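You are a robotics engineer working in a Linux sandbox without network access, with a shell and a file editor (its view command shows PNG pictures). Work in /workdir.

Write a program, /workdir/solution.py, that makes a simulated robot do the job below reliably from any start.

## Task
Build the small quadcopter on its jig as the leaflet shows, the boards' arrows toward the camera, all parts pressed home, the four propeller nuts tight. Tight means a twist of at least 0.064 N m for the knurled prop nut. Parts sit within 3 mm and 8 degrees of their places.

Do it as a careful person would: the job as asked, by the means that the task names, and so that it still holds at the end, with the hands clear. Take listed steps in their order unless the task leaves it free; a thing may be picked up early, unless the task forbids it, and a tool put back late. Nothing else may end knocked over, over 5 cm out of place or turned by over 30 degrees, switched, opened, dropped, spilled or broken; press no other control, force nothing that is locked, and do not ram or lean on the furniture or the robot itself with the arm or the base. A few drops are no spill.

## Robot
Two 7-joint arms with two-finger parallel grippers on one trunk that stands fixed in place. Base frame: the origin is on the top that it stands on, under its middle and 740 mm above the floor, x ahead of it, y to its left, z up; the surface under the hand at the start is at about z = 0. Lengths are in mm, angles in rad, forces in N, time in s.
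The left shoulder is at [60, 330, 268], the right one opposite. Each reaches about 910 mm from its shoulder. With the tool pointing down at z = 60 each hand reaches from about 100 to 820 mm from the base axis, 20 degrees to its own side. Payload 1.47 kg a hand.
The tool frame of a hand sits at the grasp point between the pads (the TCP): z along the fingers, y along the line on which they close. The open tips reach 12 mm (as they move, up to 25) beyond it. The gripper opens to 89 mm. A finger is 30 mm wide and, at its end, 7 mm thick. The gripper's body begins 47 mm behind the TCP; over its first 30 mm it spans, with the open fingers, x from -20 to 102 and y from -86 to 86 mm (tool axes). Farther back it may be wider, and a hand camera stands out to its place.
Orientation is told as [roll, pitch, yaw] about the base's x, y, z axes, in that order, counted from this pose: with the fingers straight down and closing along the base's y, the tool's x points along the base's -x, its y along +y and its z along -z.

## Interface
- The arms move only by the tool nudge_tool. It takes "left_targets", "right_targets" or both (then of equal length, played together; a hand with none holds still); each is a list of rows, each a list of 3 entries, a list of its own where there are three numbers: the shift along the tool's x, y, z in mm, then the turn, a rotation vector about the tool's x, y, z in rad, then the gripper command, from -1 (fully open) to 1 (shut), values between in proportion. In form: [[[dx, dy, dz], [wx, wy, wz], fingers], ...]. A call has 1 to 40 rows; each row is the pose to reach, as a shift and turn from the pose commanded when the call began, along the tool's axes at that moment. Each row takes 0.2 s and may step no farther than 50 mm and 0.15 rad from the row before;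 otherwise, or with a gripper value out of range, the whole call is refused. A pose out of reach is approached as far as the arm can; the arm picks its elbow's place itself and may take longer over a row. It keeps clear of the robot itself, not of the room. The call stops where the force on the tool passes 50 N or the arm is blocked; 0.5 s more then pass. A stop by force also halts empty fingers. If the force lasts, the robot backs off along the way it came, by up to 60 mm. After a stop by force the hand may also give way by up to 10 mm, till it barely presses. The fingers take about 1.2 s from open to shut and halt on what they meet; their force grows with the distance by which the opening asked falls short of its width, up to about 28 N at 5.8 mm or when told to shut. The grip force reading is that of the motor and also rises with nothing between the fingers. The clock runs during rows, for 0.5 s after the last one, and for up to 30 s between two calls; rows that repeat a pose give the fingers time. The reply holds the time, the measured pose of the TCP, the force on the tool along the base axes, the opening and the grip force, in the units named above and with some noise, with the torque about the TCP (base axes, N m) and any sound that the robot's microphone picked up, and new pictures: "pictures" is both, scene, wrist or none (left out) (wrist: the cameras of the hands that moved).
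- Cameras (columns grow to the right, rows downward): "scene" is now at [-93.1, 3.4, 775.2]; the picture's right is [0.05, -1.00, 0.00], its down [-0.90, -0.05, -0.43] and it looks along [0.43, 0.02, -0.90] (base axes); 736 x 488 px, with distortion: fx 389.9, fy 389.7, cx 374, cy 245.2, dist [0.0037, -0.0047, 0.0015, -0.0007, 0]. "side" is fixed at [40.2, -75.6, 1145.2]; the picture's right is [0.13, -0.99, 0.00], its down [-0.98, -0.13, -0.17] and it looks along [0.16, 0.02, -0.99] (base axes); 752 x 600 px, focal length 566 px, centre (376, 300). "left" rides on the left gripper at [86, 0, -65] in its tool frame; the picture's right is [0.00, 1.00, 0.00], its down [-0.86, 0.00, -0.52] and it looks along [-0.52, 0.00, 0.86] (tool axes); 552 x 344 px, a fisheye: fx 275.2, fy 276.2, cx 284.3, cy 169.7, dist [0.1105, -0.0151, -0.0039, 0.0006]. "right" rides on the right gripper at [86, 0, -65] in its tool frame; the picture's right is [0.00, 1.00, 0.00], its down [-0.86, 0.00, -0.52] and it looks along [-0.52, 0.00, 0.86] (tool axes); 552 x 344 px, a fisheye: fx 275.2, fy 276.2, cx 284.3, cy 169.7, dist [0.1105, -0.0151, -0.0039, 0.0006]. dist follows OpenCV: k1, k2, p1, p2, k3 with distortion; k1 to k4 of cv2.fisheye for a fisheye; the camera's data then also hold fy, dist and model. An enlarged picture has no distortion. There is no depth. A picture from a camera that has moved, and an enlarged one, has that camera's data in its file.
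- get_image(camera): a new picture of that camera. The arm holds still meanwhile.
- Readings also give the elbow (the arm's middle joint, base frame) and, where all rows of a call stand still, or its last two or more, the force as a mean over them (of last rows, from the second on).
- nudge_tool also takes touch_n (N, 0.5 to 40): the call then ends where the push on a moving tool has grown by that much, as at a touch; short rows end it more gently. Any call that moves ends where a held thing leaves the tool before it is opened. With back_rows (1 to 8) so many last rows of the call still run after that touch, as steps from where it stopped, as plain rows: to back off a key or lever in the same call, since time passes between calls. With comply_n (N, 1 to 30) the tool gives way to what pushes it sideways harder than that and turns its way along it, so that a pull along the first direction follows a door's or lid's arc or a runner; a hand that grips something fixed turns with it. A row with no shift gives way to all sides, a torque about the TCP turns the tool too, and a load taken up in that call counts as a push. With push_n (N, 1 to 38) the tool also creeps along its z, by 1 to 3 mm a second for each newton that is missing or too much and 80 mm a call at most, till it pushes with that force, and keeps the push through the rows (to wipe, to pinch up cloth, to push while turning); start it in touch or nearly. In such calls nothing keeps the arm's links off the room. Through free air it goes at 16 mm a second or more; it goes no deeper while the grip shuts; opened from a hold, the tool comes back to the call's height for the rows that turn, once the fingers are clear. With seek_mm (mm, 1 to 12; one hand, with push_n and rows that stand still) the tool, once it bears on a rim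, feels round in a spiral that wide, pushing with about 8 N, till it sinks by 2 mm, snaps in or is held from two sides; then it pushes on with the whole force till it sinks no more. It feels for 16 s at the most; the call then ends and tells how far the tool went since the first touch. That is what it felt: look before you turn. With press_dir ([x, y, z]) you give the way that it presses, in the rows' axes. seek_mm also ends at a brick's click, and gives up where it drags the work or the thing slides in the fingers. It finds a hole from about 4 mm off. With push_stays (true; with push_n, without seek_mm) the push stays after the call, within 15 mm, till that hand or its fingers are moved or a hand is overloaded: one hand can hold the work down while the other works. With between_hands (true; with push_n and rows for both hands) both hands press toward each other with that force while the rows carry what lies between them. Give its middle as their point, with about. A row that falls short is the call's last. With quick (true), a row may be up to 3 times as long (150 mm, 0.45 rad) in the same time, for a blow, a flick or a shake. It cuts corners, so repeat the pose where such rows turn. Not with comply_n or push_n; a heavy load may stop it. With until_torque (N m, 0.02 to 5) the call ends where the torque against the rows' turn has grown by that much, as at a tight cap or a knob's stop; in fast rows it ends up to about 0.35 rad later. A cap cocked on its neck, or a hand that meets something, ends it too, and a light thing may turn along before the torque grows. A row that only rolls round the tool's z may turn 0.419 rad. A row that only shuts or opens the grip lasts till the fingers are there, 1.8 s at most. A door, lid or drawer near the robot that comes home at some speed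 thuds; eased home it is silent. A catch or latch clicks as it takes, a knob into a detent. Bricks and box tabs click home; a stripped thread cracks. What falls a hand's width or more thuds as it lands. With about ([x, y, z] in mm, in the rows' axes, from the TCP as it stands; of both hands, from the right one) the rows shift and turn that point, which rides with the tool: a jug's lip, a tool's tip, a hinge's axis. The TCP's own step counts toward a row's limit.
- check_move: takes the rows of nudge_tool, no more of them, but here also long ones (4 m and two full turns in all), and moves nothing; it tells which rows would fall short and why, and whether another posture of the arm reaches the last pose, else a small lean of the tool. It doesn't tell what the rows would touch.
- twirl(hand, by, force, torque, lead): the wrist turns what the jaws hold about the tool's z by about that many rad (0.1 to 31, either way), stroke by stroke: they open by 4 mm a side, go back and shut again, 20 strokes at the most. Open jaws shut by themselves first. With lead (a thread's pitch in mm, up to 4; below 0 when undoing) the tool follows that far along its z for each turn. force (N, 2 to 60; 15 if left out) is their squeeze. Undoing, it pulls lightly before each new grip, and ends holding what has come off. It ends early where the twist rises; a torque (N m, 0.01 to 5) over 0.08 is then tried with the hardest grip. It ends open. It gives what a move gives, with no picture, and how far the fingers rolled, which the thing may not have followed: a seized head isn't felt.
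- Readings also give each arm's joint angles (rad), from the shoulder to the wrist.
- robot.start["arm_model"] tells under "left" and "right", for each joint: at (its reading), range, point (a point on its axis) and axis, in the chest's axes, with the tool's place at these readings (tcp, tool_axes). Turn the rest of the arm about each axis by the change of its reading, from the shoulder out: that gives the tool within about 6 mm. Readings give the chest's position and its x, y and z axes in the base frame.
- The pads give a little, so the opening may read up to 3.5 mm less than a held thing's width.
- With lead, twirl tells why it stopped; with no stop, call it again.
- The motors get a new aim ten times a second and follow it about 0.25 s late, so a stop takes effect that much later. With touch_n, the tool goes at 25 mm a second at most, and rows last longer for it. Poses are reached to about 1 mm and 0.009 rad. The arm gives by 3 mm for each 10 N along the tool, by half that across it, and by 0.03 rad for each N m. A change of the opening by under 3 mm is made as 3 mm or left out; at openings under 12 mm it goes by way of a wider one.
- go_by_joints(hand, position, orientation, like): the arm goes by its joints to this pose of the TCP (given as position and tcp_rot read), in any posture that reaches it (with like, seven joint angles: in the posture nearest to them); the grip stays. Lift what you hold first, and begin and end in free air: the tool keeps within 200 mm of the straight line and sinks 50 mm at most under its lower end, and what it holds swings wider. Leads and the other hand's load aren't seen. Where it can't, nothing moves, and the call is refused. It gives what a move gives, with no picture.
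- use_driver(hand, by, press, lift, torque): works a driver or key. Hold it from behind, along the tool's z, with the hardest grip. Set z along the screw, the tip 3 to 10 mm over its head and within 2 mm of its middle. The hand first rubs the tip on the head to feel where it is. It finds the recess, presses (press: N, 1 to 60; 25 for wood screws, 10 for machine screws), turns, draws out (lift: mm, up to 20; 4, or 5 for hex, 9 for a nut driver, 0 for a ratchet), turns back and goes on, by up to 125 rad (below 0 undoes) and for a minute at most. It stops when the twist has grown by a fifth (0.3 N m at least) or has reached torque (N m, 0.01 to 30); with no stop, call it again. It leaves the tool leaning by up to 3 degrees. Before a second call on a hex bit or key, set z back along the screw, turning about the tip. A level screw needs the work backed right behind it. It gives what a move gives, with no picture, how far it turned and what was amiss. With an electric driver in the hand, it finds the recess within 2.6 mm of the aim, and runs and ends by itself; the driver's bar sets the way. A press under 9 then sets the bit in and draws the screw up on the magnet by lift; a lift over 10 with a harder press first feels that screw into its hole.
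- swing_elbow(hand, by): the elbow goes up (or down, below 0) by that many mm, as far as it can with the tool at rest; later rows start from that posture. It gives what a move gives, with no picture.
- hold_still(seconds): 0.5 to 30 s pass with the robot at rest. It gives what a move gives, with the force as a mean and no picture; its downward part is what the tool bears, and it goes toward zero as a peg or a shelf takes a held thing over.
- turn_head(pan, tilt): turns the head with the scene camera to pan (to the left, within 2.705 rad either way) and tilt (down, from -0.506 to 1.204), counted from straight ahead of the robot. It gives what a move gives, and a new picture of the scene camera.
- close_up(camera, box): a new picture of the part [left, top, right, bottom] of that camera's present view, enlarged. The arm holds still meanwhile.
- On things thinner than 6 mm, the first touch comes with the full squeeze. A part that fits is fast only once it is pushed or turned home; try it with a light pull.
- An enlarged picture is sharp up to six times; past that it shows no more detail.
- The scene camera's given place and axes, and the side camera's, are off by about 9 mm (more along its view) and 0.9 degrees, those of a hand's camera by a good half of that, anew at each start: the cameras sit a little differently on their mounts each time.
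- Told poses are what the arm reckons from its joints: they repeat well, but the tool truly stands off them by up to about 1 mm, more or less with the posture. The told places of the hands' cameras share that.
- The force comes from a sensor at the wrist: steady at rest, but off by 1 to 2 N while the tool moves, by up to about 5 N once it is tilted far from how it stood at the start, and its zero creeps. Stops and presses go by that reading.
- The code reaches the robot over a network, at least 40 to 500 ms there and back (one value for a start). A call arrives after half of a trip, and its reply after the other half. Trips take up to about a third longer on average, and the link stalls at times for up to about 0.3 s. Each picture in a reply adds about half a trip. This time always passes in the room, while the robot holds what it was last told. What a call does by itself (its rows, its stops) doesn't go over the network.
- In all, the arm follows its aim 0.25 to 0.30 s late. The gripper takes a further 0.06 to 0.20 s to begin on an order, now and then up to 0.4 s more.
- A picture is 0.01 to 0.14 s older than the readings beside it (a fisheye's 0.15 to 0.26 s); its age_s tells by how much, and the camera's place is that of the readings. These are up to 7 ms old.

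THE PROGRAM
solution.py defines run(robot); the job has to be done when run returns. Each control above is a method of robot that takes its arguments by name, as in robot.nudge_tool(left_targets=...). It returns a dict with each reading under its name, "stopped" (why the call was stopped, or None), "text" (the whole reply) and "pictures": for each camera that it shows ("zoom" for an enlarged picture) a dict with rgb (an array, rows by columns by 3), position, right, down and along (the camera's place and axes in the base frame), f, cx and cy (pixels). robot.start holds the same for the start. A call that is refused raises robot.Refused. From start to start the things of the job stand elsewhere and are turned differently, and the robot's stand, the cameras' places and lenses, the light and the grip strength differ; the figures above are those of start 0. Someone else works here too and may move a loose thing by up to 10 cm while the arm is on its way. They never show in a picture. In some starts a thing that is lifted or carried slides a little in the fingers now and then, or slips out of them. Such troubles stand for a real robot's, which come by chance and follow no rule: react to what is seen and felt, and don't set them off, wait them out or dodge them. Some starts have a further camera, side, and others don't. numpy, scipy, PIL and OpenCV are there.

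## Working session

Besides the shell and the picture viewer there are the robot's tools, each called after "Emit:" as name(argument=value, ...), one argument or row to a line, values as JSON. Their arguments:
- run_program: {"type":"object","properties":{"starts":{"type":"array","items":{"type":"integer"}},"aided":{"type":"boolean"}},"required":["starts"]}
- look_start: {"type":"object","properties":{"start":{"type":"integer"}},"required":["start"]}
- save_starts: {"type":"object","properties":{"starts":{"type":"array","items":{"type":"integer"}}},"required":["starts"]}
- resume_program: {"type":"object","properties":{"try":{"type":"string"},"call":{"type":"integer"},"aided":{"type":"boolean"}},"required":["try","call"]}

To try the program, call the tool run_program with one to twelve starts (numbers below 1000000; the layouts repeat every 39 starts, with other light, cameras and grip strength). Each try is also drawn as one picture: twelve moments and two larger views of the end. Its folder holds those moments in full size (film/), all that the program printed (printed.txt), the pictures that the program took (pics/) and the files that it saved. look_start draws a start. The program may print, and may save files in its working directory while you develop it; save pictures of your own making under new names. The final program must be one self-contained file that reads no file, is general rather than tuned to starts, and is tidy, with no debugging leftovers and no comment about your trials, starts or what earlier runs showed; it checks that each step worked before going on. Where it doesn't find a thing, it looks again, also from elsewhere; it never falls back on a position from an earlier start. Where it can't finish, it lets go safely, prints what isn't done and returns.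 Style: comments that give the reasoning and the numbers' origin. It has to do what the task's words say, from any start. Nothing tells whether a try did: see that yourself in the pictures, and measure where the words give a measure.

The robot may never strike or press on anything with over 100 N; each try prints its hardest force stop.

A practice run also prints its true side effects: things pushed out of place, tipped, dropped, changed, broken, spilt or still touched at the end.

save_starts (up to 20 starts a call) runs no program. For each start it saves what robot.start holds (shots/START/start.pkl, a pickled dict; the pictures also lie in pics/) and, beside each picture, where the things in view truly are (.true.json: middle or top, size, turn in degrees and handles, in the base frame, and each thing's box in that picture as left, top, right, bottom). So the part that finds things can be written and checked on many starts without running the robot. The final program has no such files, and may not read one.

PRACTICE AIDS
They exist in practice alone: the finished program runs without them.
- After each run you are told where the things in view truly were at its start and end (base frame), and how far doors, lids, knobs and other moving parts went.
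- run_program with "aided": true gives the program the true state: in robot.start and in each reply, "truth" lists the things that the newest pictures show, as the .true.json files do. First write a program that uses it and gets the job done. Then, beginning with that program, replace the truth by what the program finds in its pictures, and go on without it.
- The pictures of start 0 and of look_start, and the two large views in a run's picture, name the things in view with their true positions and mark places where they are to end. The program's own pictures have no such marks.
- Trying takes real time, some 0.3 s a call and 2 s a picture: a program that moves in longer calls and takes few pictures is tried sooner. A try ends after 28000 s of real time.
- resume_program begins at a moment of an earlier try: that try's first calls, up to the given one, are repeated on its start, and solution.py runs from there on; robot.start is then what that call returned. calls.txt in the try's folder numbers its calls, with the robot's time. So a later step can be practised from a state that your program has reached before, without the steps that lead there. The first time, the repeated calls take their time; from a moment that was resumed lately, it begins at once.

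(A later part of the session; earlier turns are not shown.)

```bash
cd /workdir && ls -la . src dev && wc -l src/*.py
```

```text
.:
total 160
drwxr-xr-x 12 agent agent  4096 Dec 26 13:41 .
drwxr-xr-x 22 root  root   4096 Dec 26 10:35 ..
drwxr-xr-x  2 agent agent  4096 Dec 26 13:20 __pycache__
-rwxr-xr-x  1 agent agent   134 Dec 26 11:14 build.sh
drwxr-xr-x  2 agent agent  4096 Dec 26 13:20 dev
-rw-r--r--  1 agent agent   469 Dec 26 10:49 mont.py
drwxr-xr-x  2 agent agent  4096 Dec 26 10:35 pics
drwxr-xr-x 24 agent agent  4096 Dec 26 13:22 runs
drwxr-xr-x 41 agent agent  4096 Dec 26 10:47 shots
-rw-r--r--  1 agent agent 89629 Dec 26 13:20 solution.py
drwxr-xr-x  2 agent agent  4096 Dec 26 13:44 src
drwxr-xr-x  2 agent agent  4096 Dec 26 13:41 src_v1
drwxr-xr-x  3 agent agent  4096 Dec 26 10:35 start0
drwxr-xr-x  2 agent agent  4096 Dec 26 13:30 states
-rw-r--r--  1 agent agent   408 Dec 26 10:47 tools_montage.py
-rw-r--r--  1 agent agent   238 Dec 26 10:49 truth.py
drwxr-xr-x  2 agent agent  4096 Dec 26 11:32 v

dev:
total 160
drwxr-xr-x  2 agent agent 4096 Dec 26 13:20 .
drwxr-xr-x 12 agent agent 4096 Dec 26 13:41 ..
-rw-r--r--  1 agent agent 2763 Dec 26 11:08 ba0.py
-rw-r--r--  1 agent agent  971 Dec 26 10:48 base0.py
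-rw-r--r--  1 agent agent 1832 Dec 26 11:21 cal8.py
-rw-r--r--  1 agent agent  847 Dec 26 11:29 chroma.py
-rw-r--r--  1 agent agent 3367 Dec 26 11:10 dv.py
-rw-r--r--  1 agent agent 3445 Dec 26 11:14 exp1.py
-rw-r--r--  1 agent agent 1244 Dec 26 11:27 exp2.py
-rw-r--r--  1 agent agent 1539 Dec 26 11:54 exp3.py
-rw-r--r--  1 agent agent 1672 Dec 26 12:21 exp4.py
-rw-r--r--  1 agent agent 4507 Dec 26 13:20 exp5.py
-rw-r--r--  1 agent agent 2344 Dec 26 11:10 fitframe.py
-rw-r--r--  1 agent agent 1471 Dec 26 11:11 fitframe2.py
-rw-r--r--  1 agent agent 2512 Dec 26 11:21 fitparts.py
-rw-r--r--  1 agent agent  878 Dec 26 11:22 fitparts2.py
-rw-r--r--  1 agent agent 2776 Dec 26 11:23 fitparts3.py
-rw-r--r--  1 agent agent 3349 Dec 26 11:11 frame_fit.pkl
-rw-r--r--  1 agent agent 3332 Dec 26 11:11 frame_fit2.pkl
-rw-r--r--  1 agent agent 6440 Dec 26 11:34 frames.pkl
-rw-r--r--  1 agent agent 1159 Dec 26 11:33 frames.py
-rw-r--r--  1 agent agent  431 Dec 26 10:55 geo0.py
-rw-r--r--  1 agent agent 1023 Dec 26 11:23 grip.py
-rw-r--r--  1 agent agent 4578 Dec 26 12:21 hooks.py
-rw-r--r--  1 agent agent 1228 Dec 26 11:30 jig.py
-rw-r--r--  1 agent agent 1041 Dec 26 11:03 kin0.py
-rw-r--r--  1 agent agent  586 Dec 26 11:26 kin1.py
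-rw-r--r--  1 agent agent  692 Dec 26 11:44 kin2.py
-rw-r--r--  1 agent agent  718 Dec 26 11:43 leaf.py
-rw-r--r--  1 agent agent  293 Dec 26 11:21 m8.pkl
-rw-r--r--  1 agent agent  208 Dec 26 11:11 m_right0.npy
-rw-r--r--  1 agent agent  776 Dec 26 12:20 map.py
-rw-r--r--  1 agent agent  458 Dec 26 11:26 stats.py
-rw-r--r--  1 agent agent  978 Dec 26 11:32 surv.py
-rw-r--r--  1 agent agent 1153 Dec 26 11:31 tints.py
-rw-r--r--  1 agent agent  843 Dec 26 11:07 top0.py
-rw-r--r--  1 agent agent  900 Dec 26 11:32 wood.py

src:
total 116
drwxr-xr-x  2 agent agent  4096 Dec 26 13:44 .
drwxr-xr-x 12 agent agent  4096 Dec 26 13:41 ..
-rw-r--r--  1 agent agent  1861 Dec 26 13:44 10_geometry.py
-rw-r--r--  1 agent agent  7212 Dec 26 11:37 20_shapes.py
-rw-r--r--  1 agent agent 12114 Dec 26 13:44 30_vision.py
-rw-r--r--  1 agent agent  9948 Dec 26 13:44 40_models.py
-rw-r--r--  1 agent agent 11454 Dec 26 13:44 45_finding.py
-rw-r--r--  1 agent agent  9493 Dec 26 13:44 50_arm.py
-rw-r--r--  1 agent agent  6218 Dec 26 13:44 55_room.py
-rw-r--r--  1 agent agent  5353 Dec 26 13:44 58_moving.py
-rw-r--r--  1 agent agent 11796 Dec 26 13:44 60_seeing.py
-rw-r--r--  1 agent agent  8963 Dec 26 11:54 70_planning.py
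-rw-r--r--  1 agent agent  5469 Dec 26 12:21 80_job.py
   72 src/10_geometry.py
  155 src/20_shapes.py
  224 src/30_vision.py
  202 src/40_models.py
  215 src/45_finding.py
  199 src/50_arm.py
  121 src/55_room.py
  102 src/58_moving.py
  216 src/60_seeing.py
  168 src/70_planning.py
  118 src/80_job.py
 1792 total
```

```bash
cd /workdir && cat src/0*.py src/10_geometry.py src/2*.py src/30_vision.py
```

```text
import collections
import functools
import itertools

import cv2
import numpy as np
from scipy import ndimage, spatial
from scipy.optimize import least_squares
from scipy.spatial.transform import Rotation

# ---------------------------------------------------------------------------------------------
# Poses: 4x4 matrices, lengths in mm.
# ---------------------------------------------------------------------------------------------

FINGERS_DOWN = np.diag([-1.0, 1.0, -1.0, 1.0])      # the tool's axes at roll = pitch = yaw = 0


def shift(x=0.0, y=0.0, z=0.0):
    pose = np.eye(4)
    pose[:3, 3] = x, y, z
    return pose


def turn(x=0.0, y=0.0, z=0.0):
    """The pose turned by this rotation vector."""
    pose = np.eye(4)
    pose[:3, :3] = cv2.Rodrigues(np.array([x, y, z], float))[0]
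    return pose


def inverse(pose):
    back = np.eye(4)
    back[:3, :3] = pose[:3, :3].T
    back[:3, 3] = -pose[:3, :3].T @ pose[:3, 3]
    return back


def carry(pose, points):
    return np.asarray(points, float) @ pose[:3, :3].T + pose[:3, 3]


def as_pose(step):
    """Six numbers (shift, rotation vector) as a pose."""
    return shift(*step[:3]) @ turn(*step[3:])


def as_step(pose):
    return np.r_[pose[:3, 3], Rotation.from_matrix(pose[:3, :3]).as_rotvec()]


def heading(pose):
    return np.arctan2(pose[1, 0], pose[0, 0])


def lean(pose):
    """Angle between the pose's z axis and the vertical."""
    return np.arccos(np.clip(pose[2, 2], -1.0, 1.0))


def levelled(tool):
    """The orientation with the fingers straight down that closes the same way as this tool."""
    return turn(z=np.arctan2(-tool[0, 1], tool[1, 1])) @ FINGERS_DOWN


def wrap(angle, period=2 * np.pi):
    return (angle + period / 2) % period - period / 2


def unit(vectors):
    return vectors / np.maximum(np.linalg.norm(vectors, axis=-1, keepdims=True), 1e-9)


# ---------------------------------------------------------------------------------------------
# Shapes: every thing is a few boxes and cylinders. They give the edges to look for in a picture,
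# tell which edges are hidden, and serve for the clearance checks.
# ---------------------------------------------------------------------------------------------

CORNERS = (1, 1), (1, -1), (-1, -1), (-1, 1)


class Solid:
    """A box or cylinder, maybe with a bore, along the z of its own pose.

    edges names those that show in pictures: t(op), b(ottom), s(ides), h (the bore's upper rim).
    """

    def __init__(self, is_round, pose, half, bore, edges):
        self.is_round, self.pose, self.edges = is_round, pose, edges
        self.half = np.array(half, float)
        self.bore = None if bore is None else np.array(bore, float)
        self.back = inverse(pose)

    def moved(self, pose):
        return Solid(self.is_round, pose @ self.pose, self.half, self.bore, self.edges)

    def corners(self, margin=0.0):
        """The corners of its hull; a cylinder counts as a twelve-sided prism."""
        angle = np.arange(12) * np.pi / 6
        base = np.c_[np.cos(angle), np.sin(angle)] if self.is_round else np.array(CORNERS)
        return carry(self.pose, np.vstack([np.insert(base, 2, z, 1) for z in (-1, 1)])
                     * (self.half + margin))

    def _rim(self, half, z, pitch):
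        if self.is_round:
            count = max(8, int(2 * np.pi * half[0] / pitch))
            angle = np.arange(count) * 2 * np.pi / count
            c, s = np.cos(angle), np.sin(angle)
            return [(np.c_[half[0] * c, half[0] * s, np.full(count, z)], np.c_[-s, c, 0 * c])]
        corners = [(half[0] * a, half[1] * b, z) for a, b in ((1, 1), (-1, 1), (-1, -1), (1, -1))]
        return [self._line(corners[i - 1], corners[i], pitch) for i in range(4)]

    @staticmethod
    def _line(start, end, pitch):
        along = np.subtract(end, start)
        count = max(1, int(np.linalg.norm(along) / pitch - 0.37))
        share = (np.arange(count)[:, None] + 1.0) / (count + 1)
        return start + share * along, np.tile(unit(along), (count, 1))

    def outline(self, eye, pitch):
        """Points on the edges, and the edges' directions, as seen from eye."""
        x, y, z = self.half
        curves = []
        if "t" in self.edges:
            curves += self._rim(self.half, z, pitch)
        if "b" in self.edges:
            curves += self._rim(self.half, -z, pitch)
        if "h" in self.edges:
            curves += self._rim(self.bore, z, pitch)
        if "s" in self.edges:
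            feet = [(x, y), (-x, y), (-x, -y), (x, -y)]
            if self.is_round:
                ex, ey, _ = carry(self.back, eye)
                spread = np.arccos(min(1.0, x / max(np.hypot(ex, ey), 1e-6)))
                feet = [(x * np.cos(a), x * np.sin(a))
                        for a in np.arctan2(ey, ex) + np.array([spread, -spread])]
            curves += [self._line((a, b, -z), (a, b, z), pitch) for a, b in feet]
        return [(carry(self.pose, p), t @ self.pose[:3, :3].T) for p, t in curves]

    def _crossing(self, half, start, ray):
        """Where rays enter and leave the endless prism of this cross-section."""
        if self.is_round:
            a = (ray[:, :2] ** 2).sum(1) + 1e-12
            b = (ray[:, :2] * start[:, :2]).sum(1)
            root = b * b - a * ((start[:, :2] ** 2).sum(1) - half[0] ** 2)
            gap = np.sqrt(np.abs(root)) * np.sign(root)
            return (-b - gap) / a, (-b + gap) / a
        ends = (np.array([-1, 1])[:, None, None] * half[:2] - start[:, :2]) / ray[:, :2]
        return ends.min(0).max(1), ends.max(0).min(1)

    def hides(self, points, eye):
        """Which points the solid hides from eye; it is shrunk a little to spare its own edges."""
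        start = carry(self.back, points)
        ray = carry(self.back, eye) - start + 1e-9
        near, far = self._crossing(self.half - 0.05, start, ray)
        ends = (np.array([[-1], [1]]) * (self.half[2] - 0.05) - start[:, 2]) / ray[:, 2]
        near = np.maximum(np.maximum(near, ends.min(0)), 0.0)
        far = np.minimum(np.minimum(far, ends.max(0)), 1.0)
        hit = near < far
        if self.bore is not None:
            enter, leave = self._crossing(self.bore + 0.05, start, ray)
            hit &= (enter > near) | (leave < far)
        return hit

    def distance(self, points):
        """How far points lie outside the solid (below 0: inside)."""
        p = np.abs(carry(self.back, points))
        if self.is_round:
            radial = np.hypot(p[:, 0], p[:, 1])
            out = np.c_[radial - self.half[0], p[:, 2] - self.half[2]]
            if self.bore is not None:
                out[:, 0] = np.maximum(out[:, 0], self.bore[0] - radial)
        else:
            out = p - self.half
        return np.linalg.norm(np.maximum(out, 0), axis=1) + np.minimum(out.max(1), 0)


def box(length, width, low, high, at=(0, 0), wall=None, edges="tbs"):
    half = np.array([length / 2, width / 2, (high - low) / 2])
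    bore = None if wall is None else half - wall
    return Solid(False, shift(*at, (low + high) / 2), half, bore, edges)


def cylinder(diameter, low, high, at=(0, 0), bore=None, edges="tbs"):
    half = diameter / 2, diameter / 2, (high - low) / 2
    return Solid(True, shift(*at, (low + high) / 2), half, bore and [bore / 2] * 3, edges)


def rod(start, end, diameter):
    """A cylinder between two points, reaching a radius beyond each."""
    along = np.subtract(end, start, dtype=float)
    tip = unit(np.cross([0, 0, 1], along + 1e-6)) * np.arccos(unit(along)[2])
    solid = cylinder(diameter, -diameter / 2, np.linalg.norm(along) + diameter / 2)
    return solid.moved(shift(*start) @ turn(*tip))


def placed(shape, pose):
    return [solid.moved(pose) for solid in shape]


def cloud_of(shape, pitch=2.0):
    """Points all over a shape's surface, about pitch apart."""
    points = []
    for solid in shape:
        spans = [np.linspace(-half, half, int(2 * half / pitch) + 2) for half in solid.half]
        inside = np.stack(np.meshgrid(*spans), -1).reshape(-1, 3)
        if solid.is_round:
            radius = np.hypot(inside[:, :1], inside[:, 1:2]) + 1e-9
            inside[:, :2] *= np.clip(radius, 0 if solid.bore is None else solid.bore[0],
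                                     solid.half[0]) / radius
        elif solid.bore is not None:
            inside = inside[(np.abs(inside[:, :2]) >= solid.bore[:2]).any(1)]
        inside = carry(solid.pose, inside)
        inside = inside[solid.distance(inside) > -0.1]
        points.append(inside[np.unique(np.rint(inside * 1.5 / pitch), axis=0, return_index=True)[1]])
    return np.vstack(points)


def visible_edges(shape, eye, pitch, screens=()):
    """Edge points and directions of a shape that eye sees; screens are other solids in the way."""
    curves = [curve for solid in shape for curve in solid.outline(eye, pitch)]
    points, tangents = (np.vstack(column) for column in zip(*curves))
    seen = np.ones(len(points), bool)
    for solid in list(shape) + list(screens):
        seen &= ~solid.hides(points, eye)
    return points, tangents, seen


# ---------------------------------------------------------------------------------------------
# Measuring: a shape is laid over the edges of enlarged pictures.
# ---------------------------------------------------------------------------------------------

# The logarithms of red / green and blue / green of the table's wood under white light.
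WOOD_RATIOS = np.array([0.21, -0.31])
# Middle and half width of a hue in degrees, and its least saturation. Glare pales the boards.
HUES = {"red": (0, 14, 0.42), "orange": (22, 14, 0.68), "yellow": (48, 13, 0.62), "green": (120, 38, 0.1),
        "teal": (173, 24, 0.25), "blue": (218, 25, 0.12), "purple": (278, 32, 0.1)}


def wood_colour(rgb, guess=WOOD_RATIOS, spread=0.12):
    """The softened picture, its colour ratios, and the commonest of them near the guess."""
    soft = cv2.GaussianBlur(np.asarray(rgb, np.float32), (0, 0), 1.0) + 4
    ratios = np.log(soft[..., ::2] / soft[..., 1:2])
    counts, *bins = np.histogram2d(*(ratios[::2, ::2] - guess).reshape(-1, 2).T,
                                   bins=31, range=[(-0.2, 0.2)] * 2)
    casts = np.stack(np.meshgrid(*[(b[1:] + b[:-1]) / 2 for b in bins], indexing="ij"), -1)
    counts = (ndimage.gaussian_filter(counts, 1.5) + 1) * np.exp(-(casts ** 2).sum(2) / 2 / spread ** 2)
    return soft, ratios, guess + casts.reshape(-1, 2)[counts.argmax()]


class View:
    """An enlarged (so undistorted) picture.

    correction moves the told camera to where it is, screens are solids that block the sight,
    and wood is the table's colour as this camera usually shows it.
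    """

    def __init__(self, picture, correction=np.eye(4), screens=(), wood=WOOD_RATIOS):
        told = shift(*picture["position"])
        axes = np.column_stack([picture["right"], picture["down"], picture["along"]])
        told[:3, :3] = Rotation.from_matrix(axes).as_matrix()
        self.pose = correction @ told
        self.eye = self.pose[:3, 3]
        self.f = picture["f"]
        self.centre = np.array([picture["cx"], picture["cy"]]) - 0.5
        self.rgb = np.asarray(picture["rgb"], np.float32)
        self.size = np.array(self.rgb.shape[1::-1])
        self.smooth = cv2.GaussianBlur(self.rgb, (0, 0), 0.8)
        self.screens, self.wood = list(screens), wood
        self._fields, self._tints = {}, None

    def project(self, points):
        p = (np.asarray(points, float) - self.eye) @ self.pose[:3, :3]
        return self.centre + self.f * p[..., :2] / np.maximum(p[..., 2:], 1.0)

    def on_level(self, pixels, z):
        """The points at height z that show at these pixels."""
        flat = (np.asarray(pixels, float) - self.centre) / self.f
        rays = np.concatenate([flat, np.ones(flat.shape[:-1] + (1,))], -1) @ self.pose[:3, :3].T
        return self.eye + rays * (z - self.eye[2]) / rays[..., 2:]

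    def scale(self, point):
        """Pixels for a millimetre at that point."""
        return self.f / np.linalg.norm(point - self.eye)

    def shows(self, pixels, margin=0):
        return np.all((pixels >= margin) & (pixels <= self.size - 1 - margin), axis=-1)

    def lookup(self, mask, points):
        """A mask's values at these points; False outside the picture."""
        pixels = self.project(points)
        u, v = np.moveaxis(np.clip(np.rint(pixels), 0, self.size - 1).astype(int), -1, 0)
        return mask[v, u] & self.shows(pixels)

    def covered(self, solids, margin=0.0):
        """The mask of what these solids cover, each taken as convex and widened by margin mm."""
        mask = np.zeros(self.size[::-1], np.uint8)
        for solid in solids:
            corners = solid.corners(margin)
            if np.all((corners - self.eye) @ self.pose[:3, 2] > 5):
                hull = cv2.convexHull(np.clip(self.project(corners), -9000, 9000).astype(np.int32))
                cv2.fillConvexPoly(mask, hull, 1)
        return mask > 0

    def sample(self, pixels):
        where = np.asarray(pixels, np.float32)
        grid = where.reshape(-1, where.shape[-2] if where.ndim > 2 else 1, 2)
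        colours = cv2.remap(self.smooth, grid, None, cv2.INTER_LINEAR,
                            borderMode=cv2.BORDER_REPLICATE)
        return colours.reshape(where.shape[:-1] + (3,))

    def edge_field(self, shrink):
        """The edges' directions as doubled angles (complex, length up to 1) in a shrunk picture.

        Contrast counts relative to brightness, so that an edge in shadow weighs as much.
        """
        if shrink not in self._fields:
            soft = np.log(cv2.GaussianBlur(self.rgb, (0, 0), 0.4 + 0.45 * shrink) + 20)
            soft = soft[::shrink, ::shrink]
            gx, gy = (cv2.Sobel(soft, cv2.CV_32F, a, 1 - a, scale=1 / 8) for a in (1, 0))
            weight = 1 / ((gx * gx + gy * gy).sum(2) + 0.05 ** 2)
            self._fields[shrink] = ((gx + 1j * gy) ** 2).sum(2) * weight
        return self._fields[shrink]

    def tint(self, name):
        """The mask of a colour. The table's wood serves as the reference for light and cast."""
        if self._tints is None:
            soft, ratios, table = wood_colour(self.rgb, self.wood, 0.06)
            wood = (np.linalg.norm(ratios - table, axis=2) < 0.13).astype(np.float32)
            small = cv2.resize(np.dstack([wood * soft[..., 1], wood]), None, fx=0.125, fy=0.125,
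                               interpolation=cv2.INTER_AREA)
            small = cv2.GaussianBlur(small, (0, 0), 4) + 0.02 * small.mean((0, 1)) + 1e-6
            light = cv2.resize(small[..., 0] / small[..., 1], tuple(self.size))
            balance = np.exp(np.insert(WOOD_RATIOS - table, 1, 0)).astype(np.float32)
            hue, strength, value = cv2.split(cv2.cvtColor(soft * balance, cv2.COLOR_RGB2HSV))
            self._tints = {key: (np.abs(wrap(hue - middle, 360)) < span) & (strength > least)
                           for key, (middle, span, least) in HUES.items()}
            self._tints.update(pale=(strength < 0.22) & (value > 0.95 * light), wood=wood > 0,
                               black=value < 0.8 * light,
                               dark=((strength < 0.22) | self._tints["blue"]) & (value < 1.05 * light))
        return self._tints[name]

    def edges_of(self, shape, pose, pitch):
        """The shape's visible edge points (its own frame), their pixels and normals."""
        back = inverse(pose)
        points, tangents, seen = visible_edges(shape, carry(back, self.eye), pitch,
                                               placed(self.screens, back))
        pixels = self.project(carry(pose, points))
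        run = self.project(carry(pose, points + 0.05 * tangents)) - pixels
        # An edge that points at the camera has no direction in the picture.
        seen &= np.linalg.norm(run, axis=1) > 0.015 * self.scale(pose[:3, 3])
        seen &= self.shows(pixels, 4)
        return points[seen], pixels[seen], unit(run[seen])[:, ::-1] * [1, -1]

    def nearest_edges(self, pixels, normals, reach):
        """For each pixel, how far along its normal the likeliest edge lies (nan: none)."""
        offsets = np.arange(-int(reach) - 2, int(reach) + 3)
        line = pixels[:, None] + offsets[:, None] * normals[:, None]
        aside = normals[:, None, ::-1] * [1, -1]
        profile = sum(self.sample(line + k * aside) for k in (-2, -1, 0, 1, 2)) / 5
        slope = np.linalg.norm(profile[:, 2:] - profile[:, :-2], axis=2) / 2
        before, here, after = slope[:, :-2], slope[:, 1:-1], slope[:, 2:]
        contrast = here / (profile[:, 2:-2].mean(2) + 20)
        peak = (here > before) & (here >= after) & (contrast > 0.02)
        where = offsets[2:-2] + 0.5 * (after - before) / np.maximum(2 * here - before - after, 1e-6)
        merit = peak * contrast / (contrast + 0.05) * np.exp(-2 * (np.clip(where / reach, -3, 3)) ** 2)
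        rows, best = np.arange(len(pixels)), merit.argmax(1)
        return np.where(merit[rows, best] > 0, where[rows, best], np.nan)


def search(view, shape, poses, reach, grain=0.5):
    """Slides each pose over its level by up to reach mm; gives (score, pose), the best first."""
    scale = view.scale(poses[0][:3, 3])
    shrink = max(1, int(round(scale * grain)))
    span = int(reach * scale / shrink) + 1
    field = np.pad(view.edge_field(shrink), span + 1)
    found = []
    for pose in poses:
        _, pixels, normals = view.edges_of(shape, pose, 4 * grain)
        if len(pixels) < 10:
            continue
        total = np.zeros((2 * span + 1,) * 2, np.complex64)
        wanted = ((normals[:, 0] - 1j * normals[:, 1]) ** 2).astype(np.complex64)
        for (u, v), direction in zip(np.rint(pixels / shrink).astype(int) + 1, wanted):
            total += field[v:v + 2 * span + 1, u:u + 2 * span + 1] * direction
        v, u = np.unravel_index(total.real.argmax(), total.shape)
        middle = carry(pose, np.mean([solid.pose[:3, 3] for solid in shape], 0))
        moved = view.on_level(view.project(middle) + shrink * (np.array([u, v]) - span), middle[2])
        found.append((total.real[v, u] / len(pixels), shift(*(moved - middle)) @ pose))
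    return sorted(found, key=lambda entry: -entry[0])


class Fit:
    """A measured pose. share: how much of the outline lies on edges; info: inverse covariance."""

    def __init__(self, pose, share, info):
        self.pose, self.share, self.info = pose, share, info


def refine(views, shape, pose, slack, axes=None, start=None, reaches=(1.6, 1.0, 0.6, 0.4, 0.4), pitch=1.0):
    """Fits the pose to the edges of the views.

    slack: how far it may lie from the given pose, as three shifts and three turns along axes
    (by default the base's axes at the shape's origin). start: a better first guess.
    reaches: how far, in mm, edges are looked for in each round.
    """
    axes = shift(*pose[:3, 3]) if axes is None else axes
    local, slack = inverse(axes) @ pose, np.asarray(slack, float)
    step = np.zeros(6) if start is None else as_step(inverse(axes) @ start @ inverse(local))
    probes = np.diag([0.02] * 3 + [0.0005] * 3)
    for reach in reaches:
        info, pull, hits, total = np.zeros((6, 6)), np.zeros(6), 0, 0
        for view in views:
            pose = axes @ as_pose(step) @ local
            points, pixels, normals = view.edges_of(shape, pose, pitch)
            if not len(points):
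                continue
            scale = view.scale(carry(pose, points.mean(0)))
            span = max(2.0, reach * scale)
            error = view.nearest_edges(pixels, normals, span)
            weight = np.nan_to_num(np.clip(1 - (error / span) ** 2, 0, 1) ** 2)
            hits += np.sum(np.abs(error) < max(1.0, 0.25 * scale))
            total += len(points)
            slopes = np.column_stack([
                ((view.project(carry(axes @ as_pose(step + probe) @ local, points)) - pixels)
                 * normals).sum(1) / probe.sum() for probe in probes])
            # Neighbouring points share their errors, so each counts as no better than 0.3 mm.
            weight /= max(1.0, 0.3 * scale) ** 2
            info += slopes.T @ (slopes * weight[:, None])
            pull += slopes.T @ (np.nan_to_num(error) * weight)
        share = hits / max(total, 20)
        step = step + np.linalg.solve(info + np.diag(slack ** -2.0), pull - step / slack ** 2)
    return Fit(axes @ as_pose(step) @ local, share, info)


def best_fit(view, shape, poses, reach, slack, axes=None):
    """The fit from the first pose if it convinces; else the best from all, each slid by up to reach.

    One picture hardly tells a shift along its sight, so a fit has to earn each millimetre that
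    it lies from the first pose, a sideways one more than one in height.
    """
    def worth(fit):
        x, y, z = (fit.pose - poses[0])[:3, 3]
        return fit.share - 0.04 * np.hypot(x, y) - 0.015 * abs(z)

    fits = [refine([view], shape, poses[0], slack, axes)]
    if fits[0].share < 0.75:
        starts = search(view, shape, poses[:1], reach, 0.3) + search(view, shape, poses[1:] or poses, reach, 0.3)[:4]
        fits += [refine([view], shape, start, slack, axes) for _, start in starts]
    return max(fits, key=worth)

cat: 'src/0*.py': No such file or directory
```

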